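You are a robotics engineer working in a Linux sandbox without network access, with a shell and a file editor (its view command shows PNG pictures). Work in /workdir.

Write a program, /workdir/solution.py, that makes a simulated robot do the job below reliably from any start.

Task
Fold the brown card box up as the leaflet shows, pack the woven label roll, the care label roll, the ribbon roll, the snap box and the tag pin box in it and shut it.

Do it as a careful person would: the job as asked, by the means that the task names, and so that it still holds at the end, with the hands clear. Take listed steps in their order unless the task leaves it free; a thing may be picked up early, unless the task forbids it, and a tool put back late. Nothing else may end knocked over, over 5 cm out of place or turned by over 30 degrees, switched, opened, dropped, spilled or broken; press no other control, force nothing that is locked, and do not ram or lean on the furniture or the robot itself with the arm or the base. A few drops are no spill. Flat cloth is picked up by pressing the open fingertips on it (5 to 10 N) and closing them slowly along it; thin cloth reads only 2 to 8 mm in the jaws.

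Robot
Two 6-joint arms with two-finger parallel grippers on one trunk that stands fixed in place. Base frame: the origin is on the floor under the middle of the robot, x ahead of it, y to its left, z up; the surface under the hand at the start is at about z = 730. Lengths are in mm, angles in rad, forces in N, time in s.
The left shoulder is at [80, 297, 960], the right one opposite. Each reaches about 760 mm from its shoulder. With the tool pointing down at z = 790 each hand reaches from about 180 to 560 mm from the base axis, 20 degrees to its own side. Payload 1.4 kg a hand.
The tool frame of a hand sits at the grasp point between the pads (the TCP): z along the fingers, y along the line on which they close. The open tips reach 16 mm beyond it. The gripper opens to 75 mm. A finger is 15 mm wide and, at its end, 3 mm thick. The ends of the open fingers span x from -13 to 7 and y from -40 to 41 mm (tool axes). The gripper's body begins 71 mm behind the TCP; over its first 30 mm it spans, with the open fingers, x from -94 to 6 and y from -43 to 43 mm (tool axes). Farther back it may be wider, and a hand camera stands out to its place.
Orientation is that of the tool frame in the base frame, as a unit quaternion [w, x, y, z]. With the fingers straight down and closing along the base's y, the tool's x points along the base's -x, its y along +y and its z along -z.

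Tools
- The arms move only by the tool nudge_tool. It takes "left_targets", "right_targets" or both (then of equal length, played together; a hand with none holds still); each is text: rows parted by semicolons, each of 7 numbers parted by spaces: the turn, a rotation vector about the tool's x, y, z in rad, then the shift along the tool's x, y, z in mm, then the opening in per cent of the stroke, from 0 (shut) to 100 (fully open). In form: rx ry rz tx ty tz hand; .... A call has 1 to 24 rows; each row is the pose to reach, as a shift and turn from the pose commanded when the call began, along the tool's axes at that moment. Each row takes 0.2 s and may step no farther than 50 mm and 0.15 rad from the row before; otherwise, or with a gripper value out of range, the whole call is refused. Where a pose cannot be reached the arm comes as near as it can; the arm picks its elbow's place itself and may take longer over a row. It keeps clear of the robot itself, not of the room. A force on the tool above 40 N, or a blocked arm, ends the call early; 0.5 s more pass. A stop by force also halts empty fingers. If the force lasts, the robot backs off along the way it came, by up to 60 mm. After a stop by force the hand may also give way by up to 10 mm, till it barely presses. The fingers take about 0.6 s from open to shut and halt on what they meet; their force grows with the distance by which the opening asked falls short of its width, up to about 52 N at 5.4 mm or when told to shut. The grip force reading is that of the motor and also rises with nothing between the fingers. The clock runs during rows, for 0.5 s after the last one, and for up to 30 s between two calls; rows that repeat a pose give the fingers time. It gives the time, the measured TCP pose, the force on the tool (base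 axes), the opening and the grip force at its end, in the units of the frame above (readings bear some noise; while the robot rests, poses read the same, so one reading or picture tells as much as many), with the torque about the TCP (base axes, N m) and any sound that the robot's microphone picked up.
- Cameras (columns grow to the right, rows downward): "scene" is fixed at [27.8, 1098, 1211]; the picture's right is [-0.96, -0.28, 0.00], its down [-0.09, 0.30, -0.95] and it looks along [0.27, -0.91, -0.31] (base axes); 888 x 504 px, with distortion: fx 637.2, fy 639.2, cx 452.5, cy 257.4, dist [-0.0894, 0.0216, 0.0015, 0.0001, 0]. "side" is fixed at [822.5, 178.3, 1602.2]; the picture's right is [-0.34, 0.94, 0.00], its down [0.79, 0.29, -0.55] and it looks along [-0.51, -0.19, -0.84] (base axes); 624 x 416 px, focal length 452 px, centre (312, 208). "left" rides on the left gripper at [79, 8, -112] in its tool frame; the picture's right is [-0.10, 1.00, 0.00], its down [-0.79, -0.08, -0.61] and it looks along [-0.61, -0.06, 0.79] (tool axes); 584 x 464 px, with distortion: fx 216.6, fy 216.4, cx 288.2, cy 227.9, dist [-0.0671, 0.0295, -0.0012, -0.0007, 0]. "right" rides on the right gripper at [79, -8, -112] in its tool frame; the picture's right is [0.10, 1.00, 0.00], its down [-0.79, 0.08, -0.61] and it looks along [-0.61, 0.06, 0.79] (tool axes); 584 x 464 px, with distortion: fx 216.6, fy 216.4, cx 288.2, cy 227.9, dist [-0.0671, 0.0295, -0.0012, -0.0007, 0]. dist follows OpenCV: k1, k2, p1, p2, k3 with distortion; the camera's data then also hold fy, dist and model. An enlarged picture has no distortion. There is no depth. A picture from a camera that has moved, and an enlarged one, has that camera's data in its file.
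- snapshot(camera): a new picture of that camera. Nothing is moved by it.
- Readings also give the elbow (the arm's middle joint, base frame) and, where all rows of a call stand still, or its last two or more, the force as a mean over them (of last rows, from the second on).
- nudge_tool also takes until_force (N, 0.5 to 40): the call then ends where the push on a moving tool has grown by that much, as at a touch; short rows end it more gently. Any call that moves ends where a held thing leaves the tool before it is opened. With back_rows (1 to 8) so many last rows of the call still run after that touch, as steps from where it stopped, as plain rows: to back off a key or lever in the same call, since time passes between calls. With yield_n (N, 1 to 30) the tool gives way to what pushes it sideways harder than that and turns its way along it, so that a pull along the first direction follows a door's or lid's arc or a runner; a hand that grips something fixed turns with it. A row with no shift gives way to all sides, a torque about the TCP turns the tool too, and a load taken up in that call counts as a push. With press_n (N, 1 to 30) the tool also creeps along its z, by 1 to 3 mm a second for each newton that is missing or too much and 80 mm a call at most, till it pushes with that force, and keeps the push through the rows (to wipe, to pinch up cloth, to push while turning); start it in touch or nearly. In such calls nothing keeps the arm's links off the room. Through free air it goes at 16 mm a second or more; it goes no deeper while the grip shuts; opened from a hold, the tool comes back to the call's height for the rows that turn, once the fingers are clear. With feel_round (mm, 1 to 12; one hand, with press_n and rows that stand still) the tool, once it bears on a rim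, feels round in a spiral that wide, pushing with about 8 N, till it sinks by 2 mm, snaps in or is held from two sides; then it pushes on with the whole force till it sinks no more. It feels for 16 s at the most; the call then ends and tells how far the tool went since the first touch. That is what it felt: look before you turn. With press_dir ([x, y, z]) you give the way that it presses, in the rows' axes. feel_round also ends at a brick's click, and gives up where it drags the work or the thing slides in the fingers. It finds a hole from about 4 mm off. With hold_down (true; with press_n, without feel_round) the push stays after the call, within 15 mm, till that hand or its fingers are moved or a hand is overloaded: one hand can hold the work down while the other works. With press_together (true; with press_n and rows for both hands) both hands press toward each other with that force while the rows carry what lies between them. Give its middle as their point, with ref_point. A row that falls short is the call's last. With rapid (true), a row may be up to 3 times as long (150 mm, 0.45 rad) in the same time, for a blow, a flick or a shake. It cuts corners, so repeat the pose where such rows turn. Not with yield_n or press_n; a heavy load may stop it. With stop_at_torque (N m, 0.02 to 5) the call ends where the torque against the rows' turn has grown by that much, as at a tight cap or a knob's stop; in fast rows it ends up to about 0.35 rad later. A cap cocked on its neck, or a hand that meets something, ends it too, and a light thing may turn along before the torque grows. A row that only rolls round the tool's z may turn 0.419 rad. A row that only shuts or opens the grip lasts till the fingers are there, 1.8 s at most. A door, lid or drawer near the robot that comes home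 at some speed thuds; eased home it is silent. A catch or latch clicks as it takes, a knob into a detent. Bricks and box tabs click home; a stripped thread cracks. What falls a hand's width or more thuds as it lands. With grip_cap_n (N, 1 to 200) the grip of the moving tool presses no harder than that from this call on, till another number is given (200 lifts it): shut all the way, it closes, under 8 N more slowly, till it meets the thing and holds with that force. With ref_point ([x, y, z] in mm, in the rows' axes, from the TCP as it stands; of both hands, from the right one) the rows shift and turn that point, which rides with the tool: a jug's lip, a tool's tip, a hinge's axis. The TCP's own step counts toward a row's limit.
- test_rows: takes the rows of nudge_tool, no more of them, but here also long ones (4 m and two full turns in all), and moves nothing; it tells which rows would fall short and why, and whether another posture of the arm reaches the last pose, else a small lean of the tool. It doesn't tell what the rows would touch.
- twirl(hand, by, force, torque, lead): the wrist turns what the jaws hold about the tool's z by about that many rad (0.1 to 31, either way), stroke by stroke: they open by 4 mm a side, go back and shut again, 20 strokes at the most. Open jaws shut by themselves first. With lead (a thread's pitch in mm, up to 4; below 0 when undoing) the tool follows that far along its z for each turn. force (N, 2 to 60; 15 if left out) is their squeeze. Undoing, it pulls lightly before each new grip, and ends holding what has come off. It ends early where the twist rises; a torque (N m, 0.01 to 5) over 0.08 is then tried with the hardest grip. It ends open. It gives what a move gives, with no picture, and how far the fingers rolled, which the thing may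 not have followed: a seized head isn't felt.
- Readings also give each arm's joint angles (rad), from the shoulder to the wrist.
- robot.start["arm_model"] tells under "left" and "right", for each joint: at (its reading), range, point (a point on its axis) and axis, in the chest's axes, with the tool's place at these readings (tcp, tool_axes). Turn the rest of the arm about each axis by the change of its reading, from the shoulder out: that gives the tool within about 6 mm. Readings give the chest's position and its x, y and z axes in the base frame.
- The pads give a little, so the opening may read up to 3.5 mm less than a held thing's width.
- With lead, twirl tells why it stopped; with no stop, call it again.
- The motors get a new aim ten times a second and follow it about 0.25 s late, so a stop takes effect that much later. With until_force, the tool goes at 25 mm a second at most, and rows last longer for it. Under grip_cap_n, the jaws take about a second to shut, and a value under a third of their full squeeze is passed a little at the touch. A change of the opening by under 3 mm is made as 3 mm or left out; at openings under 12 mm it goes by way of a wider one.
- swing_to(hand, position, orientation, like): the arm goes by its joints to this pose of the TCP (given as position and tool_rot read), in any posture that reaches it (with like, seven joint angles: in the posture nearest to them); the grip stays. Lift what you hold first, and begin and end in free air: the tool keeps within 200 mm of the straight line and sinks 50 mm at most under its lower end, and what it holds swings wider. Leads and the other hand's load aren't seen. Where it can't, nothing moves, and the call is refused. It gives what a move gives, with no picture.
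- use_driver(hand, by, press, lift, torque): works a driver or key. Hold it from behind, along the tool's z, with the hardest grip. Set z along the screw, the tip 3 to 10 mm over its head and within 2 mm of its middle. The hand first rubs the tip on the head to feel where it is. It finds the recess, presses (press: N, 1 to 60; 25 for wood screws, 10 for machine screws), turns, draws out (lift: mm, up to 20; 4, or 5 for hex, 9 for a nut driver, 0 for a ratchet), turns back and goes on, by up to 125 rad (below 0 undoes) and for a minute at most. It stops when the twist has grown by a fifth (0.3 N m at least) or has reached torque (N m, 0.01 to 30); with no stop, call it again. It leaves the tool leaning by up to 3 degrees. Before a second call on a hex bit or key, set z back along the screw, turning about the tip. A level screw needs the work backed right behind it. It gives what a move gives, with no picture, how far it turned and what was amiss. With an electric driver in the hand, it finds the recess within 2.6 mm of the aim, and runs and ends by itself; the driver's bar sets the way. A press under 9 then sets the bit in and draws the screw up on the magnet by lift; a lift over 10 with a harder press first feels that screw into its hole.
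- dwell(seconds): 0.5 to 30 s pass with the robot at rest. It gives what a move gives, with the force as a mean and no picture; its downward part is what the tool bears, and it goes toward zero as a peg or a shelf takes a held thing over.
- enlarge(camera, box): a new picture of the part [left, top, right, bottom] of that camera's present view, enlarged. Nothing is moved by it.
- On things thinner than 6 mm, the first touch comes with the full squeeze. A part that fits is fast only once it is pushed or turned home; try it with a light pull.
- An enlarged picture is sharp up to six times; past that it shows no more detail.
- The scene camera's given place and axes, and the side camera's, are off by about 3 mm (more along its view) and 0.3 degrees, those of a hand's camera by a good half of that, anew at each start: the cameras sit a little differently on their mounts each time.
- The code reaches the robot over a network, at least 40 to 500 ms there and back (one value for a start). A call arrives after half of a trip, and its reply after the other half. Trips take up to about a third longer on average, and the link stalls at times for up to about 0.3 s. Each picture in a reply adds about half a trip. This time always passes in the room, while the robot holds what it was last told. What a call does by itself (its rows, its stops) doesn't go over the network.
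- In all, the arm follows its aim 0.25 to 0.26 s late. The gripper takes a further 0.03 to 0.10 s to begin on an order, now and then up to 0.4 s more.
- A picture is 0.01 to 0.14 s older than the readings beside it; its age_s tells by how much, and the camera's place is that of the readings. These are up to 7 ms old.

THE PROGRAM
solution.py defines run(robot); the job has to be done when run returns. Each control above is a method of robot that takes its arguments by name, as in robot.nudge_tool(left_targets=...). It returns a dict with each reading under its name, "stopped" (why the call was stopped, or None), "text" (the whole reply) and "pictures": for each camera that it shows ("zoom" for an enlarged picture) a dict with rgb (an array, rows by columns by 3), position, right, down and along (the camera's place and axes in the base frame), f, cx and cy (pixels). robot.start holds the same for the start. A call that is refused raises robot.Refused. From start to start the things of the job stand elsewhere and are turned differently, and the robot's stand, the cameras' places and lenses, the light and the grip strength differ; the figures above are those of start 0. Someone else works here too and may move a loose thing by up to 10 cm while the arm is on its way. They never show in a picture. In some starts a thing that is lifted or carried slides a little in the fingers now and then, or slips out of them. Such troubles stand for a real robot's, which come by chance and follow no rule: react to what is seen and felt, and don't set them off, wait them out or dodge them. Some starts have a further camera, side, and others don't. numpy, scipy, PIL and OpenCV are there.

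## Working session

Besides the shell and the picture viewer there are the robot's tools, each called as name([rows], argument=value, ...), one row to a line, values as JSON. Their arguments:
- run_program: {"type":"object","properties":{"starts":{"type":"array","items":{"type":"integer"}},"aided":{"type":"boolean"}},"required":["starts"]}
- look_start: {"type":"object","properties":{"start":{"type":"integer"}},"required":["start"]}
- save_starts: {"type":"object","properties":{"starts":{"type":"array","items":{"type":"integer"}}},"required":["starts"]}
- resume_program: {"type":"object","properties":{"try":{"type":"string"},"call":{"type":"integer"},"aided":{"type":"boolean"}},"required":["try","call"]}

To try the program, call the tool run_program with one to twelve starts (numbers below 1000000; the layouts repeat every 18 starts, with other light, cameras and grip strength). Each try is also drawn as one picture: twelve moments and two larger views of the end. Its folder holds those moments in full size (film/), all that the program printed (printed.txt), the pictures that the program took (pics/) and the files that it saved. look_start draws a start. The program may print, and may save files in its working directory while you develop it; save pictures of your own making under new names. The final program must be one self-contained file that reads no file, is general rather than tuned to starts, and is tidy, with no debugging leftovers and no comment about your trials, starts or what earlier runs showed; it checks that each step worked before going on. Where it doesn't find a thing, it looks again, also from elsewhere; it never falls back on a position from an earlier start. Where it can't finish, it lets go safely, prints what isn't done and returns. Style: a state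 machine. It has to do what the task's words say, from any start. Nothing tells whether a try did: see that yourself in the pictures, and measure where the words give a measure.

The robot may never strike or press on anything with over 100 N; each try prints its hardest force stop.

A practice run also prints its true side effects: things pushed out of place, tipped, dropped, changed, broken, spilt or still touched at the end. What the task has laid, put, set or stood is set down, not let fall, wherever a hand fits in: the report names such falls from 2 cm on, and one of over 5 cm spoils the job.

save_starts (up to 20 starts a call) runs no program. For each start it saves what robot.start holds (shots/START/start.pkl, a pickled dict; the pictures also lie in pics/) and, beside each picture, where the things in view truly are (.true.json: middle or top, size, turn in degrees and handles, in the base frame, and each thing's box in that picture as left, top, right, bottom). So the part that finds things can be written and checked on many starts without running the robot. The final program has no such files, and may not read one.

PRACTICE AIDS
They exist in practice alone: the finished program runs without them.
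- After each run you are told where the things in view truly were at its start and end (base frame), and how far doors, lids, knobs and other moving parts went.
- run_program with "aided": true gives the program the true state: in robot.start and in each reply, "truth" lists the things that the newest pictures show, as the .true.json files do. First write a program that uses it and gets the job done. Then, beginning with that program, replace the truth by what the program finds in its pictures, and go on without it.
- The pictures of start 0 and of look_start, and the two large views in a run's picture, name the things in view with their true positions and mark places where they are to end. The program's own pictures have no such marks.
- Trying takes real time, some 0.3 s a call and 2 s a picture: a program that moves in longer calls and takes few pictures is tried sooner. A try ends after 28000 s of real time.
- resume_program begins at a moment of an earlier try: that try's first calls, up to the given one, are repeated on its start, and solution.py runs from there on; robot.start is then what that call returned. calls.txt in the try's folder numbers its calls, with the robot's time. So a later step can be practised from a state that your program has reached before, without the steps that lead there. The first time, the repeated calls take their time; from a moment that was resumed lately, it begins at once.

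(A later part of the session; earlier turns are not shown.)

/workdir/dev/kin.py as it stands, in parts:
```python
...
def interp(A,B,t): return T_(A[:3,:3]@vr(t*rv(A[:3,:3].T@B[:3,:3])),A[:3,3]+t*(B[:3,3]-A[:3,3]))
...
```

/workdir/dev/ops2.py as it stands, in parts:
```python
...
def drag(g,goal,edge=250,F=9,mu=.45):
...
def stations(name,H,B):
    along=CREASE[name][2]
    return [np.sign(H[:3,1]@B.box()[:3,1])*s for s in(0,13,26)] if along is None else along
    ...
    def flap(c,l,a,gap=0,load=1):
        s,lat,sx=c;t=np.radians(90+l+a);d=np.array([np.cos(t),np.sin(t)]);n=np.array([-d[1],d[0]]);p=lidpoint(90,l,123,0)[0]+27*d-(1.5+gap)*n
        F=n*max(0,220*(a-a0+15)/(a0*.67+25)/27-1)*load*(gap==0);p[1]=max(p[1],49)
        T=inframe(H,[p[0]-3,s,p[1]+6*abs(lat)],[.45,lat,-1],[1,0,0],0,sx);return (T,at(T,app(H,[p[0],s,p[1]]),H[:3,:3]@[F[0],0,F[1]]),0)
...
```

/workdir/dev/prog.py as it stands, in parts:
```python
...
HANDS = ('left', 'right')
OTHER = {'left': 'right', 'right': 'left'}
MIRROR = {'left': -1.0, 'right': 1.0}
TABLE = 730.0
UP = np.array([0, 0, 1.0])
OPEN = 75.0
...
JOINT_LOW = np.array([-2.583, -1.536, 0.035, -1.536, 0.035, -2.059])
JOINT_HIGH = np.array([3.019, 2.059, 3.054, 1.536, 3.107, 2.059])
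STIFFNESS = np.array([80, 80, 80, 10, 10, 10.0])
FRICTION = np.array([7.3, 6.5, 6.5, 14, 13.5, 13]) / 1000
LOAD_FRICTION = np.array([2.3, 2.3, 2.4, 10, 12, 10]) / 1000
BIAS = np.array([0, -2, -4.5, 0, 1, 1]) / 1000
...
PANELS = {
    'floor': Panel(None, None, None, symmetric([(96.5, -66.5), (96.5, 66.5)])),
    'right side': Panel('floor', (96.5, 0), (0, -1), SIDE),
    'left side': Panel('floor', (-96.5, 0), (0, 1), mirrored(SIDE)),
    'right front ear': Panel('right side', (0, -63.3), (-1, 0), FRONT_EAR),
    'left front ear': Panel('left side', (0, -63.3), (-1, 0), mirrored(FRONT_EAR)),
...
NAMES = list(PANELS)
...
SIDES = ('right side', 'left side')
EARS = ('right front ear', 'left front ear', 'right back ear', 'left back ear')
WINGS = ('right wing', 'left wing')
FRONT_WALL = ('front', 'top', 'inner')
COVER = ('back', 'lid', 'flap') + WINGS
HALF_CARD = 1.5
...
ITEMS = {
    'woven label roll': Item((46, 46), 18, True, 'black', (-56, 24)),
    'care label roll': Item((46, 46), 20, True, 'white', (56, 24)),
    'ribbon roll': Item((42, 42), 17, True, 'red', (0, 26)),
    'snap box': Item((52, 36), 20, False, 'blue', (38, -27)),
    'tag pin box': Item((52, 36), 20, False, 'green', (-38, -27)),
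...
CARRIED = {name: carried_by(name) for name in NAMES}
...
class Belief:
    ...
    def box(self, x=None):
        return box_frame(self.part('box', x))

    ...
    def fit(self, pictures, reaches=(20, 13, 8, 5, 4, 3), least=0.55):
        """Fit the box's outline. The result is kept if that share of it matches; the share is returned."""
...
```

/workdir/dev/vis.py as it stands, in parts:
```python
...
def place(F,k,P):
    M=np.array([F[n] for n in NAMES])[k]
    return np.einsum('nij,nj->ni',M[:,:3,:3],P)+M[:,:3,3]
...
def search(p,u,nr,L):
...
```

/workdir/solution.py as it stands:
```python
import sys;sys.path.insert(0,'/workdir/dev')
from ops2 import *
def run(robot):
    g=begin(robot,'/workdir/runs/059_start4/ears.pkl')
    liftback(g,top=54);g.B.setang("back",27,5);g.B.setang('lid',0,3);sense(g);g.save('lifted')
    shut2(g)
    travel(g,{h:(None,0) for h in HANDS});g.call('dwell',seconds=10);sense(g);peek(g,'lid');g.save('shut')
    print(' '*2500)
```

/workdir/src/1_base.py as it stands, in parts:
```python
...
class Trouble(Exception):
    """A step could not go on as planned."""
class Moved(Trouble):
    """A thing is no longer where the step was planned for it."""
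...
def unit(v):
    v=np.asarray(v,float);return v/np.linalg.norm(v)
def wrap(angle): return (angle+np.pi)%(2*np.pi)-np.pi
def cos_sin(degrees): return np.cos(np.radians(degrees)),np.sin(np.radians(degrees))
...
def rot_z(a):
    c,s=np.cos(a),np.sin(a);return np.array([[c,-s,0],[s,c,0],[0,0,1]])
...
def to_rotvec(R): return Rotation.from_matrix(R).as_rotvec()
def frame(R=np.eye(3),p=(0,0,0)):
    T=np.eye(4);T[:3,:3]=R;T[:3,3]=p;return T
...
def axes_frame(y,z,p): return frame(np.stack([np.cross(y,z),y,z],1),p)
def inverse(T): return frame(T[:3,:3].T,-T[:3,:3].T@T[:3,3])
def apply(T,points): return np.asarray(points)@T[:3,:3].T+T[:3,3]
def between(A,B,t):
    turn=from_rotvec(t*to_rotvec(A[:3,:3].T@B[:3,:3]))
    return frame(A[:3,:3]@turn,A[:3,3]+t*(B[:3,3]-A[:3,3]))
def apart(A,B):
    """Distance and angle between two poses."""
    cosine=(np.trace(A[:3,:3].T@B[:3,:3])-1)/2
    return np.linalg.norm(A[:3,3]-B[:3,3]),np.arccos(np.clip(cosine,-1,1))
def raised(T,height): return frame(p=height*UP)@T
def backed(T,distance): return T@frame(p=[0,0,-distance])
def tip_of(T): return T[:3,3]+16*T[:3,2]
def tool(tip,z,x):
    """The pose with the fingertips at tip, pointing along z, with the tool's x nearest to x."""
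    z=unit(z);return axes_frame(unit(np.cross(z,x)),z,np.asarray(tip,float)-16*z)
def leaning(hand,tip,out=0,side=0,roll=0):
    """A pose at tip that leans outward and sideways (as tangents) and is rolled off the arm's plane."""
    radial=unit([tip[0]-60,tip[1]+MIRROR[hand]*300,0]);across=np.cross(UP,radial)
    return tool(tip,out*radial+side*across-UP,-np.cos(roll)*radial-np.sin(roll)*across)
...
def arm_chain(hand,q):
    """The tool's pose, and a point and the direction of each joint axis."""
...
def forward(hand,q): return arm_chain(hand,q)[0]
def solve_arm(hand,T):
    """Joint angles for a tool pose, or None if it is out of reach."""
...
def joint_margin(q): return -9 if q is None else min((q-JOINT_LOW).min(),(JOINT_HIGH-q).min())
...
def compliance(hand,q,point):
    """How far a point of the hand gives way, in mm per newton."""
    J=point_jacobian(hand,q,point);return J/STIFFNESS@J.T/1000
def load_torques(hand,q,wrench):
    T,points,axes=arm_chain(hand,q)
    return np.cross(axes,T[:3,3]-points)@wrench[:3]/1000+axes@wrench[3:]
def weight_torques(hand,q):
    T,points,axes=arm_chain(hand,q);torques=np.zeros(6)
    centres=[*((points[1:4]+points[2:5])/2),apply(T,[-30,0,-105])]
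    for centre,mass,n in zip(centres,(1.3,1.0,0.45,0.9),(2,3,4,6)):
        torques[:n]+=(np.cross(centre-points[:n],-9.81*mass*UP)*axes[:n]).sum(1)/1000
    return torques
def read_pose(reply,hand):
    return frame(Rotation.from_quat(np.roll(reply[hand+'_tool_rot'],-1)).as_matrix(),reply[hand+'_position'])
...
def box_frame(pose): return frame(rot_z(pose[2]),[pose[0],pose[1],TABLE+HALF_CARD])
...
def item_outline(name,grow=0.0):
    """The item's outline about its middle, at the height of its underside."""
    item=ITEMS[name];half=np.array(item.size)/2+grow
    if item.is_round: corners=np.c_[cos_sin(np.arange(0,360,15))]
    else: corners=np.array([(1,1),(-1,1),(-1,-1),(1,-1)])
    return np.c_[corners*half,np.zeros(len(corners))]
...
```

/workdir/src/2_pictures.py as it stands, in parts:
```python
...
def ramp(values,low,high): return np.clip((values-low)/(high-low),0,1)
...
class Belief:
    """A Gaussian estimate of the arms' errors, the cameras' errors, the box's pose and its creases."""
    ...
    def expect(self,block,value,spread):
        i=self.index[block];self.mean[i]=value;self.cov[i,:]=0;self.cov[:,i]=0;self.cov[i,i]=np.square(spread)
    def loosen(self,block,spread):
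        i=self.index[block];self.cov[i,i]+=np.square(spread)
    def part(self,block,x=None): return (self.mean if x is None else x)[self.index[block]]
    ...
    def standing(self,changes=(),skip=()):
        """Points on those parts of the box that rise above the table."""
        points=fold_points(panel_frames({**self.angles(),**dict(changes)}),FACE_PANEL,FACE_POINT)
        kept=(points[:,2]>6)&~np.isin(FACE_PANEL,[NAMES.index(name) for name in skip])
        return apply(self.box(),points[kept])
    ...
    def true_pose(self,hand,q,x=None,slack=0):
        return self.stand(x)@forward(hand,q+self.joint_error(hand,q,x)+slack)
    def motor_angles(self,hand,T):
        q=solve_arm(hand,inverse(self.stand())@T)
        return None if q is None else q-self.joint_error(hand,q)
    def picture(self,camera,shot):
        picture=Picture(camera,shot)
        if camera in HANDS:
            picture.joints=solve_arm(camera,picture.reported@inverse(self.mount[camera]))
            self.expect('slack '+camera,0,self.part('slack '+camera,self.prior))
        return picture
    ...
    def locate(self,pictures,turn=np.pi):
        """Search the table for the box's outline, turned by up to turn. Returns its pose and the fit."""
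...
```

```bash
            cov=np.linalg.inv(information);self.mean,self.cov=x,(cov+cov.T)/2
        return share
    def locate(self,pictures,turn=np.pi):
        """Search the table for the box's outline, turned by up to turn. Returns its pose and the fit."""
        step,corner,shape,half=4,np.array([-180,-760]),(380,300),80
        pose=self.part('box');frames=panel_frames(self.angles());layers=[]
        for picture in pictures:
            camera=self.camera(picture);pixels,_=picture.plan_view(camera,corner,shape,step,TABLE)
            eye=apply(inverse(self.box()),camera[:3,3]);shadow=np.zeros((2*half+1,)*2,np.uint8)
            for name in NAMES:
                points=apply(frames[name],outline_of(name));stretch=eye[2]/np.maximum(eye[2]-points[:,2:],30)
                cv2.fillPoly(shadow,[np.int32((eye+(points-eye)*stretch)[:,:2]/step+half+0.5)],1)
            template=2.0*shadow-cv2.dilate(shadow,np.ones((11,11),np.uint8))
            layers.append((sample((2*picture.card-1)*picture.free,pixels),np.float32(template)))
        best=(-np.inf,pose)
        for yaw in pose[2]+np.arange(-turn,turn+0.01,0.05):
            M=cv2.getRotationMatrix2D((half,half),-np.degrees(yaw),1)
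            score=sum(cv2.matchTemplate(seen,cv2.warpAffine(template,M,template.shape),cv2.TM_CCORR) for seen,template in layers)
            _,peak,_,at=cv2.minMaxLoc(score)
            if peak>best[0]: best=(peak,np.r_[corner+step*(np.array(at)+half),yaw])
        return best[1],best[0]/sum(np.abs(template).sum() for _,template in layers)
E
cat > src/3_finding.py <<'E'
"§ Finding the items"
def colour_map(picture,colour):
    """How much each pixel looks like the body of an item of that colour."""
    red,yellow=picture.red,picture.yellow
    if colour=='red': return ramp(red,0.35,0.9)*ramp(red-np.abs(yellow),0.3,0.7)
    if colour=='blue': return ramp(-yellow,0.05,0.35)*ramp(-red,0.02,0.2)
    if colour=='green': return ramp(-red,0.05,0.35)*ramp(yellow,0.0,0.15)
    return picture.light if colour=='white' else -picture.light
def ring_mean(layer,inner,outer,sector=None):
    y,x=np.mgrid[-outer:outer+1,-outer:outer+1];ring=(np.hypot(x,y)>=inner)&(np.hypot(x,y)<=outer)
    if sector is not None: ring&=np.abs(wrap(np.arctan2(y,x)-sector*np.pi/3))<np.pi/6
    return cv2.filter2D(layer,-1,np.float32(ring/ring.sum()))
def roll_response(colour,layer,tint):
    """How well a roll's top, seen from above at 1 mm a pixel, is centred on each pixel (1 is a sure match)."""
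    sectors=range(6)
    if colour=='white':
        steps=np.sort([ring_mean(layer,17,21,s)-ring_mean(layer,25,29,s) for s in sectors],0)
        core=ring_mean(layer,8,10);groove=np.minimum(ring_mean(layer,0,4),ring_mean(layer,13,16))-core
        rough=np.sqrt(np.maximum(ring_mean(layer**2,13,20)-ring_mean(layer,13,20)**2,0))
        plain=ramp(rough,0.16,0.08)*ramp(ring_mean(tint,12,20),0.25,0.15)
        return np.sqrt(np.maximum(steps[1]+steps[2],0)/0.2*np.maximum(groove+0.005,0)/0.03)*plain
    body=np.min([ring_mean(layer,12,19,s) for s in sectors],0);response=body-ring_mean(layer,0,8)
    if colour=='red': return response/0.45
    surround=np.sort([ring_mean(layer,27,31,s) for s in sectors],0)[1]
    return response/0.6*ramp(body-surround,0.1,0.4)*ramp(ring_mean(tint,12,19),0.6,0.4)
def match_carton(name,layer,slant):
    """Match a small box's label, rim and sides in a plan view. Returns the score, the pixel and the turn."""
    half=45;best=(0,None,0)
    def paint(corners):
        mask=np.zeros((2*half+1,)*2,np.uint8)
        return np.float32(cv2.fillConvexPoly(mask,cv2.convexHull(np.int32((corners[:,:2]+half)*8)),1,shift=3))
    for offsets in(np.arange(0,180,9),np.arange(-6,7,1.5)):
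        for yaw in best[2]+np.radians(offsets):
            top,label=(item_outline(name,grow)@rot_z(yaw).T for grow in(0,-3.5))
            template=cv2.GaussianBlur(paint(np.r_[top,top+slant])-paint(label),(0,0),1.2)
            _,peak,_,at=cv2.minMaxLoc(cv2.matchTemplate(layer,template,cv2.TM_CCOEFF_NORMED))
            if peak>best[0]: best=(peak,np.array(at)+half,yaw)
    return best[0]/0.6,best[1],best[2]
def find_item(name,picture,camera,middle,half,z):
    """Look for an item that stands at height z within half (x, y) of middle. Returns a score and its place."""
    item=ITEMS[name];top=z+item.height;edge=36
    colour=np.float32(colour_map(picture,item.colour))
    def plan(middle,half):
        corner=np.round(middle[:2])-half
        return corner,*picture.plan_view(camera,corner,(2*half[1]+1,2*half[0]+1),1,top)
    corner,pixels,seen=plan(middle,np.array(half)+edge);layer=sample(colour,pixels)
    if item.is_round:
        tint=sample(np.float32(np.hypot(picture.red,picture.yellow)),pixels)
        response=roll_response(item.colour,layer,tint)*(ring_mean(np.float32(seen),0,24)>0.97)
        _,score,_,at=cv2.minMaxLoc(cv2.GaussianBlur(response,(0,0),1.5)[edge:-edge,edge:-edge])
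        return score,frame(p=[*(corner+at+edge),z])
    _,amount,_,at=cv2.minMaxLoc(ring_mean(layer,0,34)[edge:-edge,edge:-edge])
    if amount<0.04: return 0,None
    middle=corner+at+edge;corner,pixels,seen=plan(middle,np.array([75,75]))
    slant=(camera[:3,3]-[*middle,top])*item.height/(camera[2,3]-z)
    score,at,yaw=match_carton(name,sample(colour,pixels),slant)
    if at is None or not seen[at[1]-28:at[1]+29,at[0]-28:at[0]+29].all(): return 0,None
    return score,frame(rot_z(yaw),[*(corner+at),z])
E
cat > build.py <<'E'
"""python3 build.py [dev key=value ...]: join src/*.py into solution.py (tidy; with dev, hooks are appended)."""
import ast,glob,re,sys,io,tokenize,textwrap
W=110
class Fix(ast._Unparser):
    def visit_BinOp(s,n):
        if isinstance(n.op,ast.Pow) and isinstance(n.right,ast.Constant):
            with s.require_parens(ast._Precedence.POWER,n):
                s.set_precedence(ast._Precedence.POWER.next(),n.left);s.traverse(n.left);s.write('**');s.traverse(n.right)
        else: super().visit_BinOp(n)
    def visit_Return(s,n):
        s.fill('return')
        if n.value:
            s.write(' ')
            if isinstance(n.value,ast.Tuple) and len(n.value.elts)>1: s.items_view(s.traverse,n.value.elts)
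            else: s.traverse(n.value)
    def visit_Assign(s,n):
        if isinstance(n.value,ast.Tuple) and isinstance(n.targets[0],ast.Tuple):
            s.fill();s.items_view(s.traverse,n.targets[0].elts);s.write(' = ');s.items_view(s.traverse,n.value.elts)
        else: super().visit_Assign(n)
    def visit_Call(s,n):
        if len(n.args)==1 and not n.keywords and isinstance(n.args[0],ast.GeneratorExp):
            s.set_precedence(ast._Precedence.ATOM,n.func);s.traverse(n.func);s.traverse(n.args[0])
        else: super().visit_Call(n)
def toks(t):
    d=0;out=[]
    try:
        for k in tokenize.generate_tokens(io.StringIO(t).readline):
            if k.type==tokenize.OP and k.string in ')]}': d-=1
            out.append((k,d))
            if k.type==tokenize.OP and k.string in '([{': d+=1
    except tokenize.TokenError: pass
    return out
def pieces(t):
    T=toks(t);top=[k for k,d in T if d==0]
    if any(k.string=='for' for k in top):
        f=[k.start[1] for k in top if k.string=='for'][0];c=[k.start[1] for k in top if k.string in('for','if') and k.start[1]>=f];kind='for'
    elif any(k.string==',' and k.type==tokenize.OP for k in top): c=[k.end[1] for k in top if k.string==',' and k.type==tokenize.OP];kind=','
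    else:
        kind='op';c=[]
        for ops in(('if','else'),('or',),('and',),('+','-'),('&','|'),('*','@','/')):
            c=[k.start[1] for k in top if k.string in ops and t[k.start[1]-1:k.start[1]]==' ' and t[k.end[1]:k.end[1]+1]==' ']
            if c: break
    return [t[a:b].strip() for a,b in zip([0]+c,c+[len(t)]) if t[a:b].strip()],kind
def inner(t,ind):
    if len(ind+t)<=W: return [ind+t]
    P,kind=pieces(t)
    if len(P)==1: return wrapline(t,ind,True)
    if kind==',' and max(map(len,P))<24: 
        out=[ind+P[0]]
        for p in P[1:]:
            if len(out[-1])+1+len(p)<=W: out[-1]+=' '+p
            else: out.append(ind+p)
        return out
    if kind==',' and not P[-1].endswith(',') and not P[-1].startswith('*'): P[-1]+=','
    return [l for p in P for l in([ind+p] if len(ind+p)<=W else inner(p,ind) if len(pieces(p.rstrip(','))[0])>1 and kind!=',' else wrapline(p,ind,True))]
def wrapline(t,ind,nested=False):
    if len(ind+t)<=W: return [ind+t]
    T=toks(t);pairs=[];a=None
    for k,d in T:
        if d==0 and k.type==tokenize.OP and k.string in '([{': a=k.end[1]
        if d==0 and k.type==tokenize.OP and k.string in ')]}': pairs.append((a,k.start[1]))
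    good=[p for p in pairs if len(ind)+p[0]<=W and len(ind)+len(t)-p[1]<=W and p[1]-p[0]>len(t)*.45]
    m=None if nested else re.match(r'(return |(?:el)?if |while |[\w.,\[\] ]+? [-+*&|]?= )(.*?)(:?)$',t)
    if not good and m: return [ind+m[1]+'(']+inner(m[2],ind+'    ')+[ind+')'+m[3]]
    good=good or [p for p in pairs if p[1]>p[0]]
    if not good: return [ind+t]
    a,b=max(good,key=lambda p:p[1]-p[0]);return [ind+t[:a]]+inner(t[a:b],ind+'    ')+[ind+t[b:]]
def tidy(src):
    out=[];doc=False;prev=''
    for line in Fix().visit(ast.parse(src)).split('\n'):
        t=line.strip();ind=line[:len(line)-len(line.lstrip())];q=t.count('"""')
        if doc or q: out.append(line);doc^=q==1;prev=t if not doc else prev;continue
        if not t: continue
        m=re.match(r'''['"]([§#]) (.*)['"]$''',t);head=t.startswith(('def ','class ','@'))
        top=[l for l in out if l and not l.startswith((' ',')',']','}','#'))]
        last=out[-1] if out else ''
        if m and m[1]=='§': out+=['','','# '+'-'*(W-2),'# '+m[2],'# '+'-'*(W-2)];continue
        if last.startswith('# -'): out+=['','']if head else ['']
        elif last.strip().startswith(('@','#')): pass
        elif not ind and(head or top and top[-1].startswith(('def ','class '))): out+=['','']
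        elif head and not last.endswith(':'): out.append('')
        elif head and last.strip().startswith('class'): pass
        elif ind and closed(out,ind): out.append('')
        elif not ind and(m or t.startswith('import ') and(last.endswith('"""') or t=='import cv2') or last.startswith('from scipy') and not t.startswith('from')): out.append('')
        out+=[ind+'# '+l for l in textwrap.wrap(m[2],W-2-len(ind))] if m else wrapline(t,ind)
    return '\n'.join(out)+'\n'
def closed(out,ind):
    """a nested def has just ended"""
    if len(out[-1])-len(out[-1].lstrip())<=len(ind) and not out[-1].strip().startswith((')',']','}')): return False
    for l in out[::-1]:
        if l.strip() and len(l)-len(l.lstrip())<=len(ind) and not l.strip().startswith((')',']','}')): return l.startswith(ind+'def ')
def source(): return ''.join(open(f).read() for f in sorted(glob.glob('/workdir/src/*.py')))
if __name__=='__main__':
    src=source();t=tidy(src)
    strip=lambda s:re.sub(r"Expr\(value=Constant\(value=['\"][§#] .*?['\"]\)\), ",'',ast.dump(ast.parse(s)))
    assert strip(src)==strip(t),'format changed the code'
    open('/workdir/dev/prog.py','w').write(t)
    if 'dev' in sys.argv: t+='\nOPT=%r\n'%dict(a.split('=',1) for a in sys.argv[2:])+open('/workdir/dev/tail.py').read()
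    if len(sys.argv)>1: open('/workdir/solution.py','w').write(t)
    print(t.count('\n'),'lines; long:',[i+1 for i,l in enumerate(tidy(src).split('\n')) if len(l)>W])
E
python3 build.py; sed -n 178,235p dev/prog.py
cat > dev/t_items.py <<'E'
import sys,pickle,json,time;sys.path.insert(0,'/workdir/dev')
from prog import *
res={n:[] for n in ITEMS};t0=time.time()
for n in range(18):
    st=pickle.load(open(f'/workdir/shots/{n}/start.pkl','rb'));B=Belief(st)
    TH={c:{t['name']:t for t in json.load(open(f'/workdir/shots/{n}/pics/000_{c}.true.json'))['things']} for c in('scene','left','right')}
    al={k:v for c in TH for k,v in TH[c].items()};b=al.get('brown card box')
    P=[B.picture(c,st['pictures'][c]) for c in('scene','left','right')]
    pose,q=B.locate(P);B.expect('box',pose,[25,25,.1]);sh=[B.fit([p],(30,20,13,8,5,4,3)) for p in P]
    if b: print(n,'%.2f'%q,(pose[:2]-b['centre'][:2]).round(),round(np.degrees(wrap(pose[2]-np.radians(b['yaw'])))),np.round(sh,2),(B.part('box')[:2]-b['centre'][:2]).round(),round(np.degrees(wrap(B.part('box')[2]-np.radians(b['yaw']))),1))
    for p in P[1:]:
        for nm in ITEMS:
            s,T=find_item(nm,p,B.camera(p),np.array([520,0]),(260,460),TABLE)
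            if nm in al:
                e=999 if T is None else np.linalg.norm(T[:2,3]-al[nm]['centre'][:2])
                res[nm].append((s,e,nm in TH[p.camera],f'{n}{p.camera[0]}',0 if T is None else (np.degrees(np.arctan2(T[1,0],T[0,0]))-al[nm]['yaw']+90)%180-90))
for nm,R in res.items():
    print(nm,'hit',sorted(round(r[0],1) for r in R if r[1]<45),'err %.0f'%np.median([r[1] for r in R if r[1]<45]),'yaw',np.round([r[4] for r in R if r[1]<45 and not ITEMS[nm].is_round]))
    print('   miss',[(round(r[0],2),r[3],int(r[2])) for r in R if r[1]>=45 and(r[0]>.3 or r[2])])
print(time.time()-t0)
E
python3 dev/t_items.py
```

```text
824 lines; long: [757, 798]
    cosine = (out**2 + up**2 - UPPER_ARM**2 - FOREARM**2) / (2 * UPPER_ARM * FOREARM)
    if abs(cosine) > 1:
        return None
    elbow = np.arccos(cosine)
    lift = np.arctan2(out, up) - np.arctan2(FOREARM * np.sin(elbow), UPPER_ARM + FOREARM * cosine)
    roll = np.arctan2(rest[1, 0], rest[0, 0])
    return np.array(
        [m * yaw, lift, elbow + 0.24, pitch - lift - elbow - 0.24, np.pi / 2 + m * tilt, m * roll]
    )


def joint_margin(q):
    return -9 if q is None else min((q - JOINT_LOW).min(), (JOINT_HIGH - q).min())


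def point_jacobian(hand, q, point):
    _, points, axes = arm_chain(hand, q)
    return np.cross(axes, point - points).T


def compliance(hand, q, point):
    """How far a point of the hand gives way, in mm per newton."""
    J = point_jacobian(hand, q, point)
    return J / STIFFNESS @ J.T / 1000


def load_torques(hand, q, wrench):
    T, points, axes = arm_chain(hand, q)
    return np.cross(axes, T[:3, 3] - points) @ wrench[:3] / 1000 + axes @ wrench[3:]


def weight_torques(hand, q):
    T, points, axes = arm_chain(hand, q)
    torques = np.zeros(6)
    centres = [*(points[1:4] + points[2:5]) / 2, apply(T, [-30, 0, -105])]
    for centre, mass, n in zip(centres, (1.3, 1.0, 0.45, 0.9), (2, 3, 4, 6)):
        torques[:n] += (np.cross(centre - points[:n], -9.81 * mass * UP) * axes[:n]).sum(1) / 1000
    return torques


def read_pose(reply, hand):
    return frame(
        Rotation.from_quat(np.roll(reply[hand + '_tool_rot'], -1)).as_matrix(), reply[hand + '_position']
    )


# ------------------------------------------------------------------------------------------------------------
# The box and its contents
# ------------------------------------------------------------------------------------------------------------

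# The box's frame lies in the middle of its floor: x towards the right side, y towards the lid.
Panel = namedtuple('Panel', 'parent pivot axis outline')


def mirrored(outline):
    return [(-x, y) for x, y in outline[::-1]]


0 0.57 [-2.  4.] 2 [0.99 1.   0.99] [ 4. -2.] 0.6
1 0.79 [0. 0.] 0 [1. 1. 1.] [ 2. -3.] -0.3
2 0.75 [ -3. -16.] 1 [0.99 1.   1.01] [ 5. -0.] -0.1
3 0.60 [-10.  -7.] 1 [1.   0.99 1.  ] [ 3. -6.] -0.0
4 0.68 [-7. 12.] 1 [0.92 0.99 0.98] [2. 0.] 0.3
5 0.66 [5. 4.] 2 [1.   0.32 0.99] [ 1. -1.] 0.3
6 0.65 [2. 0.] 0 [1.01 1.   1.  ] [5. 1.] 0.4
7 0.78 [-4. -8.] 0 [1. 1. 1.] [ 1. -3.] 0.1
8 0.74 [-1. -5.] 0 [1.   0.99 1.  ] [-1. -3.] 0.5
9 0.73 [-5. -6.] 0 [1.   1.   0.95] [ 5. -2.] -0.3
10 0.63 [ -2. -16.] -1 [0.81 0.97 0.98] [-5. -4.] -0.3
11 0.68 [  1. -15.] -1 [1.   0.99 1.  ] [ 2. -0.] 0.1
12 0.66 [-7. -3.] 1 [1.   0.96 1.01] [ 3. -3.] 0.2
13 0.38 [26. 14.] -2 [0.68 1.   1.  ] [-2. -2.] -0.0
14 0.68 [2. 1.] 2 [1. 1. 1.] [ 3. -1.] -0.3
15 0.67 [-7.  5.] 3 [1. 1. 1.] [5. 0.] -0.2
16 0.43 [-4.  9.] -1 [0.85 1.   0.98] [2. 2.] 0.5
17 0.62 [ 5. -9.] 2 [1. 1. 1.] [1. 1.] -0.0
woven label roll hit [0.1, 0.5, 1.0, 1.1, 1.2, 1.3, 1.3, 1.4, 1.4, 1.5, 1.5, 1.6, 1.6, 1.6, 1.7, 1.7, 1.7, 1.8, 1.8, 1.9, 2.0, 2.0, 2.0] err 5 yaw []
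   miss [(0.02, '2l', 1), (0.01, '4r', 1), (1.92, '5l', 1), (0.04, '5r', 1), (0.02, '7r', 1), (0.0, '9l', 1), (0.06, '10r', 1), (0.02, '12l', 1), (0.11, '13r', 1), (0.01, '15r', 1), (0.09, '16l', 1), (0.0, '17l', 1), (0.05, '17r', 1)]
care label roll hit [1.4, 1.7, 1.8, 1.9, 1.9, 2.1, 2.1, 2.2, 2.2, 2.2, 2.3, 2.5, 2.6, 2.7, 2.7, 2.7, 2.8, 2.9, 3.3, 3.3, 3.4, 3.4] err 6 yaw []
   miss [(0.31, '1l', 1), (0.38, '2l', 1), (0.47, '4r', 1), (0.52, '5l', 1), (0.48, '7r', 1), (0.25, '9l', 1), (0.41, '10r', 1), (0.22, '11l', 1), (0.44, '13l', 1), (0.44, '13r', 1), (0.32, '14l', 1), (0.41, '14r', 1), (0.4, '15l', 1), (0.33, '16r', 1)]
ribbon roll hit [0.1, 0.2, 0.2, 0.3, 0.4, 0.4, 0.5, 0.5, 0.5, 0.5, 1.0, 1.3, 1.3, 1.4, 1.4, 1.5, 1.6, 1.7] err 4 yaw []
   miss [(0.0, '1l', 1), (0.0, '2r', 1), (0.03, '3l', 1), (0.0, '3r', 1), (0.0, '4l', 1), (0.0, '5r', 1), (0.0, '6l', 1), (0.0, '7l', 1), (0.0, '8l', 1), (0.0, '9r', 1), (0.0, '10l', 1), (0.0, '11r', 1), (0.0, '12l', 1), (0.0, '14l', 1), (0.0, '15r', 1), (0.02, '16l', 1), (0.0, '16r', 1), (0.01, '17l', 1)]
snap box hit [0.8, 1.0, 1.0, 1.2, 1.3, 1.3, 1.3, 1.4, 1.4, 1.4, 1.5, 1.5, 1.5, 1.5, 1.5, 1.5, 1.5, 1.5, 1.5, 1.5, 1.5, 1.5, 1.5, 1.5, 1.5, 1.5, 1.5, 1.5, 1.5, 1.5] err 5 yaw [  2. -46.  -2.   6.  -3.  -3.  -7.  19.  10.   2. -40. -78.   0.  -1.
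  -2.   2.  -4.  12.   4. -50.  -4.  -0.   1.   8.   8.   1.   6.  16.
   5.  -4.]
   miss [(0, '1r', 1), (0, '2l', 1), (0, '5r', 1), (0, '8r', 1), (0, '12r', 1), (0, '15r', 1)]
tag pin box hit [0.7, 1.0, 1.0, 1.1, 1.1, 1.1, 1.2, 1.4, 1.4, 1.4, 1.4, 1.5, 1.5, 1.5, 1.5, 1.5, 1.5, 1.5, 1.5, 1.5, 1.5, 1.5, 1.5, 1.5, 1.5, 1.5, 1.5, 1.6, 1.6, 1.6] err 7 yaw [  2.  -1.  42.   2.   4. -90.   0.   0.   9.  56.  20.  -1.  84. -78.
  76.  -4.   0.   4.   4.   4.  -2.  -4.   1.   0.  58.  -0.  19.  -4.
  15.   1.]
   miss [(0, '0r', 1), (0, '2r', 1), (0, '8r', 1), (0, '9r', 1), (0, '11r', 1), (0, '17r', 1)]
72.51769614219666
```

```bash
cd /workdir && python3 - <<'E'
import re
s=open('src/3_finding.py').read()
s=s.replace("if colour=='red': return ramp(red,0.35,0.9)*ramp(red-np.abs(yellow),0.3,0.7)","if colour=='red': return np.clip(red-np.abs(yellow),0,1.3)")
s=s.replace("if colour=='red': return response/0.45","if colour=='red': return response/0.35*ramp(body,0.35,0.6)")
s=s.replace("return np.sqrt(np.maximum(steps[1]+steps[2],0)/0.2*np.maximum(groove+0.005,0)/0.03)*plain","return np.sqrt(np.maximum(steps[1]+steps[2],0)*np.maximum(groove+0.005,0)/0.015)*plain")
s=s.replace('"""How well a roll\'s top, seen from above at 1 mm a pixel, is centred on each pixel (1 is a sure match)."""','"""How well a roll is centred on each pixel of a plan view at 1 mm a pixel; 1 is a sure match."""')
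s=s.replace('"""Look for an item that stands at height z within half (x, y) of middle. Returns a score and its place."""','"""Look for an item standing at height z within half (x, y) of middle. Returns a score and its place."""')
open('src/3_finding.py','w').write(s)
E
cat > src/4_rig.py <<'E'
"§ Moving the soft arms"
class Step(namedtuple('Step','pose width force point',defaults=(None,None,None))):
    """A tool pose with the jaws' opening, and the force that the hand is to put on a point."""
    def wrench(self):
        if self.force is None: return np.zeros(6)
        point=tip_of(self.pose) if self.point is None else self.point
        return np.r_[self.force,np.cross((point-self.pose[:3,3])/1000,self.force)]
    def adding(self,force): return self._replace(force=force+(0 if self.force is None else self.force))
    def slack(self): return self._replace(force=None)
    def up(self,height): return Step(raised(self.pose,height),self.width)
    def back(self,distance): return Step(backed(self.pose,distance),self.width)
Row=namedtuple('Row','q wrench width')
def rows_text(origin,poses,widths):
    rows=[]
    for T,width in zip(poses,widths):
        D=inverse(origin)@T;percent=np.clip(100*width/OPEN,0,100)
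        rows.append(' '.join(f'{v:.5f}' for v in(*to_rotvec(D[:3,:3]),*D[:3,3],percent)))
    return '; '.join(rows)
def split_long_rows(last,targets):
    """Cut each hand's (pose, width) targets into rows that are short enough, keeping the hands in step."""
    rows={hand:[] for hand in targets};last=dict(last)
    for together in zip(*targets.values()):
        spans=np.array([apart(last[hand],T) for hand,(T,_) in zip(targets,together)])
        n=int((spans/[49,0.147]).max())+1
        for hand,(T,width) in zip(targets,together):
            rows[hand]+=[(between(last[hand],T,(i+1)/n),width) for i in range(n)];last[hand]=T
    return rows
class Rig:
    """Both arms. It keeps account of what was commanded, as all motion is relative to that."""
    def __init__(self,robot):
        self.robot=robot;self.reply=robot.start;self.belief=Belief(robot.start)
        self.commanded={hand:read_pose(self.reply,hand) for hand in HANDS}
        self.wanted={hand:Row(self.joints(hand),np.zeros(6),OPEN) for hand in HANDS}
        self.heading={hand:np.zeros(6) for hand in HANDS}
        self.adrift=set();self.clicks=0
    def call(self,name,**arguments):
        try: reply=getattr(self.robot,name)(**arguments)
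        except self.robot.Refused as refusal: raise Trouble(f'{name} was refused: {refusal}') from refusal
        if 'left_position' in reply: self.reply=reply
        self.clicks+=sum(line.count('click') for line in re.findall('heard:.*',reply['text']))
        return reply
    def snapshot(self,camera):
        return self.belief.picture(camera,self.call('snapshot',camera=camera)['pictures'][camera])
    def joints(self,hand):
        fine=solve_arm(hand,read_pose(self.reply,hand));coarse=np.delete(self.reply[hand+'_joint angles'],2)
        return fine if fine is not None and np.abs(fine-coarse).max()<0.004 else coarse
    def opening(self,hand): return self.reply[hand+'_gripper_width']
    def pose(self,hand): return self.belief.true_pose(hand,self.joints(hand))
    def aim(self,hand): return self.belief.true_pose(hand,self.wanted[hand].q)
    def reached(self,hand,step):
        """Where the step's point of contact has really got to."""
        return apply(self.pose(hand)@inverse(step.pose),tip_of(step.pose) if step.point is None else step.point)
    def command_for(self,hand,row,most):
        """The pose to command so that the arm, with its friction, bears the row's load at the row's angles."""
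        torques=load_torques(hand,row.q,row.wrench);torques*=min(1,most/max(1e-9,np.abs(torques/STIFFNESS).max()))
        friction=FRICTION+LOAD_FRICTION*np.abs(torques-weight_torques(hand,row.q))
        q=row.q+friction*self.heading[hand]+BIAS+torques/STIFFNESS
        return forward(hand,np.clip(q,JOINT_LOW+0.002,JOINT_HIGH-0.002))
    def take_stock(self):
        """After a stop both hands are commanded to where they are."""
        self.adrift=set(HANDS)
        for hand in HANDS:
            self.commanded[hand]=read_pose(self.reply,hand);self.heading[hand]=np.zeros(6)
            self.wanted[hand]=Row(self.joints(hand),np.zeros(6),self.wanted[hand].width)
    def send(self,targets,carrying=False,**options):
        """Play (pose, width) targets. Card that slips from the jaws is no trouble; a carried item is."""
        rows=split_long_rows(self.commanded,targets)
        while left:=len(next(iter(rows.values()))):
            n=-(-left//-(-left//24))
            texts={hand+'_targets':rows_text(self.commanded[hand],*zip(*rows[hand][:n])) for hand in rows}
            reply=self.call('nudge_tool',**texts,**options)
            if reply['stopped'] and(carrying or 'left the tool' not in reply['text']):
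                self.take_stock();raise Trouble(f"stopped: {reply['stopped']}")
            if reply['stopped']:
                n=int(re.search(r'in row (\d+)',reply['text'])[1])-1
                rest={hand:rows.get(hand,[(self.commanded[hand],self.wanted[hand].width)]*left)[n:] for hand in HANDS}
                self.commanded={hand:read_pose(reply,hand) for hand in HANDS};self.adrift=set(HANDS)
                rows=split_long_rows(self.commanded,rest);continue
            self.commanded.update({hand:rows[hand][n-1][0] for hand in rows})
            self.check_reach(reply,rows);rows={hand:rows[hand][n:] for hand in rows}
    def check_reach(self,reply,hands):
        misses=[float(mm) for mm in re.findall(r'short by ([\d.]+) mm',reply['text'])]
        if misses: self.adrift|=set(hands)
        if misses and max(misses)>14:
            for hand in hands:
                self.wanted[hand]=self.wanted[hand]._replace(q=self.joints(hand))
                self.commanded[hand]=self.command_for(hand,self.wanted[hand],0.17)
            raise Trouble('a pose was out of reach')
    def realign(self):
        """Give hands whose commanded pose is in doubt an absolute one. They must be in free air."""
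        for hand in sorted(self.adrift):
            q=self.wanted[hand].q;T=forward(hand,q);turn=np.roll(Rotation.from_matrix(T[:3,:3]).as_quat(),1)
            self.adrift.discard(hand)
            self.call('swing_to',hand=hand,position=T[:3,3].tolist(),orientation=turn.tolist(),like=np.insert(q,2,0).tolist())
            self.commanded[hand]=T;self.heading[hand]=np.zeros(6)
    def play(self,paths,hold=0,**options):
        """Play each hand's rows together, and keep the last for hold more rows."""
        n=max(len(path) for path in paths.values())+hold;targets={hand:[] for hand in paths}
        for hand,path in paths.items():
            for i,row in enumerate(path+path[-1:]*(n-len(path))):
                self.heading[hand]=np.clip(self.heading[hand]+(row.q-self.wanted[hand].q)/0.003,-1,1)
                self.wanted[hand]=row
                targets[hand].append((self.command_for(hand,row,0.17 if i==n-1 else 0.26),row.width))
        self.send(targets,**options)
    def line(self,hand,steps,speed=80,turn=0.6):
        """Rows that go straight from step to step."""
        rows=[];start=self.aim(hand);_,load,width=self.wanted[hand]
        for step in steps:
            width=width if step.width is None else step.width;change=step.wrench()-load;distance,angle=apart(start,step.pose)
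            n=int(max(5*distance/speed,5*angle/turn,np.linalg.norm(change)/7)-1e-4)+1
            for t in np.arange(1,n+1)/n:
                q=self.belief.motor_angles(hand,between(start,step.pose,t))
                if joint_margin(q)<0: raise Trouble(f'the {hand} hand cannot reach {step.pose[:3,3].round()}')
                rows.append(Row(q,load+t*change,width))
            start,load=step.pose,load+change
        return rows
    def move(self,hand,steps,speed=80,turn=0.6,hold=0,**options):
        self.play({hand:self.line(hand,steps,speed,turn)},hold,**options)
    def move_both(self,steps,speed=80,hold=0,**options):
        self.play({hand:self.line(hand,steps[hand],speed) for hand in steps},hold,**options)
    def stay(self,hand,rows,**options): self.play({hand:[self.wanted[hand]]*rows},**options)
E
cat > src/5_cell.py <<'E'
"§ Placing the arms"
"# An arm is a set of balls (x, y, z, radius in the tool's frame): two fingers, the gripper with its camera, the wrist and the forearm. GUARDS are the radii that keep one arm's command clear of the other's."
FINGER_BALLS=np.array([(0,0,11,5),(-3,1,0,9),(-8,2,-14,12),(-8,4,-32,14),(-30,4,-28,13),(-8,8,-48,17),(-40,8,-48,18),(-72,8,-52,17)],float)
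PALM_BALLS=np.array([(x,y,-70,20) for x in(-78,-55,-32,-8) for y in(-24,0,24)]+[(-44,0,z,30) for z in(-100,-120,-140,-166,-185)]+[(88,0,-122,18)]+[(x,0,-122,8) for x in(0,18,36,54,70)],float)
RADII=np.r_[FINGER_BALLS[:,3],FINGER_BALLS[:,3],PALM_BALLS[:,3],[30]*3,[32]*3,25,[32]*9]
GUARDS=RADII+np.r_[[-10]*16,[-5]*3,[-14]*10,-8,2,2,5,-8,[-3]*5,0,0,6,0,3,1,7,[0]*9]
BULK=~np.isin(np.arange(len(RADII)),np.r_[0:5,8:13])
PARKED={hand:solve_arm(hand,tool([290,-MIRROR[hand]*330,960],-UP,[-1,0,0])) for hand in HANDS}
PRESS=22
Option=namedtuple('Option','value slack hand choice balls commanded')
def arm_balls(hand,q,width):
    T,points,axes=arm_chain(hand,q);elbow,cuff,wrist=points[2:5];inward=MIRROR[hand]*axes[4]
    finger=FINGER_BALLS[:,:3]+[0,width/2,0]
    return np.vstack([apply(T,np.r_[finger,finger*[1,-1,1],PALM_BALLS[:,:3]]),wrist-np.outer([30,45,65],inward),cuff+np.outer([0,-20,20],axes[3]),(cuff+wrist)/2-40*inward,elbow+np.outer(np.linspace(0,0.9,9),cuff-elbow)])
def trunk_gap(balls): return(np.maximum(balls[...,0]-170,balls[...,2]-875)-RADII).min()
def arm_gap(one,other,radii=RADII):
    n=len(radii);distances=cdist(np.reshape(one,(-1,3)),np.reshape(other,(-1,3)))
    return(distances.reshape(-1,n,len(other),n).min((0,2))-radii[:,None]-radii).min()
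def joint_path(hand,stations,width):
    rows=[]
    for a,b in zip(stations,stations[1:]):
        distance,angle=apart(forward(hand,a),forward(hand,b))
        n=int(max(np.abs(b-a).max()/0.13,distance/42,angle/0.13))+1
        rows+=[Row(q,np.zeros(6),width) for q in np.linspace(a,b,n+1)[1:]]
    return rows
def pressing(pose,force=PRESS): return Step(pose,0,-force*UP)
class Cell(Rig):
    """The arms with what is known of the work place: the table's bounds, the box and the items."""
    def __init__(self,robot):
        super().__init__(robot)
        self.near_edge=250.0;self.far_bound=800.0;self.right_bound=-470.0
        self.items={};self.variety=0;self.random=np.random.default_rng(0)
    def obstacles(self,changes=(),skip=()):
        """Points on the standing card and on the items' tops."""
        tops=[apply(raised(place,ITEMS[name].height),np.linspace(rim,np.roll(rim,-1,0),1 if ITEMS[name].is_round else 4,endpoint=False).reshape(-1,3)) for name,place in self.items.items() if name not in skip for rim in[item_outline(name)]]
        return np.vstack([self.belief.standing(changes,[name for name in skip if name in PANELS]),*tops])
    def room_gap(self,balls):
        behind=self.far_bound-balls[...,0]-RADII;beside=balls[...,1]-self.right_bound-RADII
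        return min(behind.min(),beside.min(),trunk_gap(balls)-5)
    def rate(self,hand,steps,obstacles=()):
        """The least slack, in about mm, over some steps, and the arm's balls as they are and as commanded."""
        slack=25;balls=[];commanded=[]
        for step in steps:
            q=self.belief.motor_angles(hand,step.pose);margin=joint_margin(q)
            if margin<0.03: return -99,None,None
            arm=arm_balls(hand,q,step.width);balls.append(arm);commanded.append(arm)
            slack=min(slack,(margin-0.05)*100,(q[2]-0.5)*60,self.room_gap(arm),(arm[:,2]-RADII-TABLE)[BULK].min()-3)
            if step.force is not None:
                give=load_torques(hand,q,step.wrench())/STIFFNESS;commanded[-1]=arm_balls(hand,q+give,step.width)
                slack=min(slack,joint_margin(q+give)*100,trunk_gap(commanded[-1]),(0.27-np.abs(give).max())*300)
            if len(obstacles): slack=min(slack,1.5*(cdist(arm[BULK],obstacles).min(1)-RADII[BULK]).min())
        return slack,np.array(balls),np.array(commanded)
    def options(self,choices,steps_of,cost_of,obstacles,hands=HANDS,alone=0):
        """Each hand's feasible choices, best first. The other hand is away during the first alone steps."""
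        options=[]
        for choice in choices:
            steps=steps_of(choice)
            for hand in hands:
                slack,balls,commanded=self.rate(hand,steps,obstacles)
                if slack>-12:
                    value=slack+min(slack-4,0)-cost_of(choice)-self.variety*self.random.random()
                    options.append(Option(value,slack,hand,choice,balls[alone:],commanded[alone:]))
        return sorted(options,key=lambda option:-option.value)
    def holders(self,spots,obstacles,counter=np.zeros(3),z=HALF_CARD,sides=(-0.25,0,0.25,0.5),cost_of=lambda spot:0):
        """Options for pressing the box down with shut fingers at one of some spots, as (pose, cost)."""
        def steps_of(choice):
            press=pressing(choice[0]);return[press,press.adding(counter),press.up(65)]
        tips=[(apply(self.belief.box(),[*spot,z]),cost_of(spot)) for spot in spots];options=[]
        for hand in HANDS:
            choices=[(leaning(hand,tip,out,MIRROR[hand]*side,roll),cost+8*out+8*abs(side)+abs(roll)) for(tip,cost),out,side,roll in product(tips,(0,0.25,0.5),sides,(-1.3,-0.65,0,0.65,1.3)) if tip[0]>self.near_edge+10]
            options+=self.options(choices,steps_of,lambda choice:choice[1],obstacles,[hand])
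        return sorted(options,key=lambda option:-option.value)
    @staticmethod
    def best(options):
        if not options: raise Trouble('no hand can get there')
        return options[0]
    @staticmethod
    def team(workers,helpers):
        """The best worker and helper that keep clear of each other."""
        best=(-np.inf,)
        for worker in workers[:12]:
            for helper in helpers:
                value=worker.value+0.5*helper.value
                if value<=best[0]: break
                if helper.hand==worker.hand: continue
                gap=min(arm_gap(worker.balls,helper.balls)+4,arm_gap(worker.commanded,helper.commanded,GUARDS))
                value-=0.5*max(0,32-gap)+3*max(0,22-gap)
                if gap>10 and value>best[0]: best=(value,worker,helper,gap)
        if len(best)==1: raise Trouble('the hands cannot get there together')
        return best[1:]
    def route_gap(self,paths,obstacles):
        """The least clearance on the way when the hands play these paths together."""
        n=max(map(len,paths.values()));balls={};gap=np.inf
        for hand in HANDS:
            path=paths.get(hand,[self.wanted[hand]]);path=path+path[-1:]*(n-len(path))
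            balls[hand]=arm=np.array([arm_balls(hand,row.q,row.width) for row in path])
            if hand in paths and n>2:
                way=arm[:-1];gap=min(gap,self.room_gap(way)+7,(way[...,2]-RADII).min()-TABLE-15)
                if len(obstacles): gap=min(gap,(cdist(way.reshape(-1,3),obstacles).min(1).reshape(n-1,-1)-RADII).min())
        return min(gap,*(arm_gap([a],[b])-15 for a,b in zip(*balls.values())))
    def routes(self,hand,goal):
        start=self.wanted[hand].q;end=PARKED[hand] if goal is None else self.belief.motor_angles(hand,goal.pose)
        if joint_margin(end)<0: raise Trouble(f'the {hand} hand cannot reach {goal.pose[:3,3].round()}')
        ways=[[]]
        for height in(840,900,970):
            lifted=[solve_arm(hand,raised(T,max(0,height-T[2,3]))) for T in(forward(hand,start),forward(hand,end))]
            ways.append([q for q in lifted if joint_margin(q)>0])
        ways+=[[PARKED[hand]],ways[-1][:1]+[PARKED[hand]]+ways[-1][1:]]
        width=self.wanted[hand].width if goal is None else goal.width
        return[joint_path(hand,[start,*way,end],width) for way in ways]
    def travel(self,goals):
        """Take hands through free air to their goal steps; None stands for the parking place."""
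        self.realign();obstacles=self.obstacles();routes=[self.routes(hand,goal) for hand,goal in goals.items()];best=(-np.inf,None)
        for paths in sorted(product(*routes),key=lambda paths:max(map(len,paths))):
            for waiting in[None]+list(goals)*(len(goals)>1):
                plan=dict(zip(goals,paths))
                if waiting: plan[waiting]=[self.wanted[waiting]]*(len(plan[OTHER[waiting]])*2//3)+plan[waiting]
                gap=self.route_gap(plan,obstacles)
                if gap>6: return self.play(plan)
                if gap>best[0]: best=(gap,plan)
        self.play(best[1])
    def let_go(self,hand,height=65):
        """Take a pressing hand's load off, and lift it."""
        pose=self.aim(hand);self.move(hand,[Step(pose,None,-2*UP),Step(raised(pose,8)),Step(raised(pose,height))])
    def braced(self,hand,steps,hold_down,share=0.7,speed=80,hold=0,**options):
        """Move one hand while the other one holds the box down and meets a share of its level push."""
        path=self.line(hand,steps,speed);q=self.belief.motor_angles(OTHER[hand],hold_down.pose)
        brace=[Row(q,hold_down.adding(-share*row.wrench[:3]*[1,1,0]).wrench(),0) for row in path]
        self.play({hand:path,OTHER[hand]:brace},hold,**options)
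    def follow(self,hand,stages,tolerance,most,tries=3,speed=40):
        """Go through stages of steps, correcting the push by how far the hand lags after each stage."""
        extra=np.zeros(3)
        def corrected(step):
            force=step.force+extra;level=force[:2]*min(1,most/max(np.hypot(*force[:2]),1e-6))
            return step._replace(force=np.r_[level,np.clip(force[2],-24,10)])
        for stage in stages:
            goal=stage[-1];is_last=stage is stages[-1]
            for attempt in range(tries if is_last else 2):
                self.move(hand,[corrected(step) for step in(stage[-1:] if attempt else stage)],speed)
                lag=goal.point-self.reached(hand,goal);give=compliance(hand,self.joints(hand),goal.point)
                extra=corrected(goal).force-goal.force+0.8*np.linalg.solve(give,np.clip(lag,-18,18))
                if np.linalg.norm(lag)<(tolerance if is_last else 9): break
    "§ Keeping track of the box"
    def settle_on(self,pictures,turn=0.6):
        """Fit the box in fresh pictures, searching the whole table if it is not where it was."""
        belief=self.belief;belief.loosen('box',[3,3,0.02]);belief.expect('lift',0,belief.part('lift',belief.prior))
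        if belief.fit(pictures,least=0.7)>=0.7: return True
        before=belief.mean.copy(),belief.cov.copy()
        for guess in(belief.locate(pictures,turn)[0],belief.part('box')):
            belief.expect('box',guess,[12,12,0.07])
            if belief.fit(pictures,(26,18,12,8,5,4,3))>=0.55: return True
        belief.mean,belief.cov=before
        return False
    def look(self,*hands):
        """Check the box's pose with hovering hands' cameras just before they go down."""
        before=self.belief.box();self.play({hand:[self.wanted[hand]] for hand in hands})
        if not self.settle_on([self.snapshot(hand) for hand in hands]): raise Trouble('the box does not look as expected')
        distance,angle=apart(before,self.belief.box())
        if distance>14 or angle>0.08: raise Moved('the box has moved')
    def approach(self,hand,first,hold_down=None,height=60):
        """Hover over a first step and over the spot to hold down, and look. Returns that spot, corrected."""
        before=self.belief.box();helper=None if hold_down is None else hold_down.up(65)
        self.travel({hand:first.up(height),OTHER[hand]:helper});self.look(hand)
        return hold_down and hold_down._replace(pose=self.belief.box()@inverse(before)@hold_down.pose)
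    def descend(self,hand,steps,hold_down,counter=np.zeros(3)):
        """The worker goes to its steps while the helper comes down and presses."""
        down=[hold_down.up(3),hold_down.slack(),hold_down.adding(counter)]
        self.move_both({hand:steps,OTHER[hand]:down},75,hold=1)
    def watch(self,middle,height=300):
        """Pictures by both hands from above a point."""
        height=max(height,self.obstacles()[:,2].max(initial=0)-TABLE+165);goals={}
        for hand in HANDS:
            x,y=np.clip(middle[0],330,450),np.clip(middle[1],-150,150)-MIRROR[hand]*125
            goals[hand]=Step(tool([x+38,y,TABLE+height-134],[-0.1,0,-1],[-1,0,0]),0)
        self.travel(goals);self.play({hand:[self.wanted[hand]] for hand in HANDS})
        return[self.snapshot(hand) for hand in HANDS]
    def observe(self,*creases):
        """Look at the box from above and measure some creases."""
        belief=self.belief;spot=np.mean([belief.crease(name)[:3,3] for name in creases]+[belief.box()[:3,3]],0)
        for height in(300,350):
            pictures=self.watch(spot,height)
            if self.measure(pictures,creases): return pictures
        raise Trouble('the box was not recognised')
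    def measure(self,pictures,creases):
        return self.settle_on(pictures)
E
cat > src/6_folding.py <<'E'
"§ Folding"
"# A grip says where along a crease a hand works, how it leans along the crease (a tangent), and which of its two possible rolls it has."
Grip=namedtuple('Grip','station lean roll')
"# For a panel that is prised off the table: its depth, the moment that folds it (N mm), and the places along its crease to work at."
Leaf=namedtuple('Leaf','depth moment stations')
LEAVES={'right side':Leaf(45.2,250,(-25,0,25)),'left side':Leaf(45.2,250,(-25,0,25)),'right wing':Leaf(36.5,195,(0,13,26)),'left wing':Leaf(36.5,195,(0,-13,-26)),'flap':Leaf(36.7,230,(-55,-25,0,25,55))}
LEANS=(-0.3,-0.15,0,0.15,0.3)
def grips(stations,leans=LEANS): return[Grip(*values) for values in product(stations,leans,(1,-1))]
def grip_cost(grip): return 80*grip.lean**2+abs(grip.station)/15
def finger(crease,grip,x,z,force=None,width=0,tilt=0,outer=False):
    """The step that puts one fingertip's inner edge at (x, z) in a crease's frame, pushing with force (x, z).

    The finger is the one nearer to the parent panel's middle, or else the outer one.
    """
    along=unit([tilt,grip.lean,-1]);closing=unit(np.array([1,0,0])-along*along[0])
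    edge=np.array([x,grip.station,z+6*abs(grip.lean)]);centre=edge+closing*width/2*(-1 if outer else 1)
    pose=crease@axes_frame(grip.roll*closing,along,centre-16*along)
    force=None if force is None else crease[:3,:3]@[force[0],0,force[1]]
    return Step(pose,width,force,apply(crease,[x,grip.station,z]))
def astride(crease,grip,angle,depth,width,offset=0):
    """The step with the jaws astride a panel that stands at an angle, the TCP at depth from its crease."""
    c,s=cos_sin(angle);normal=np.array([-s,0,c])
    centre=depth*np.array([c,0,s])+[0,grip.station,0]+offset*normal
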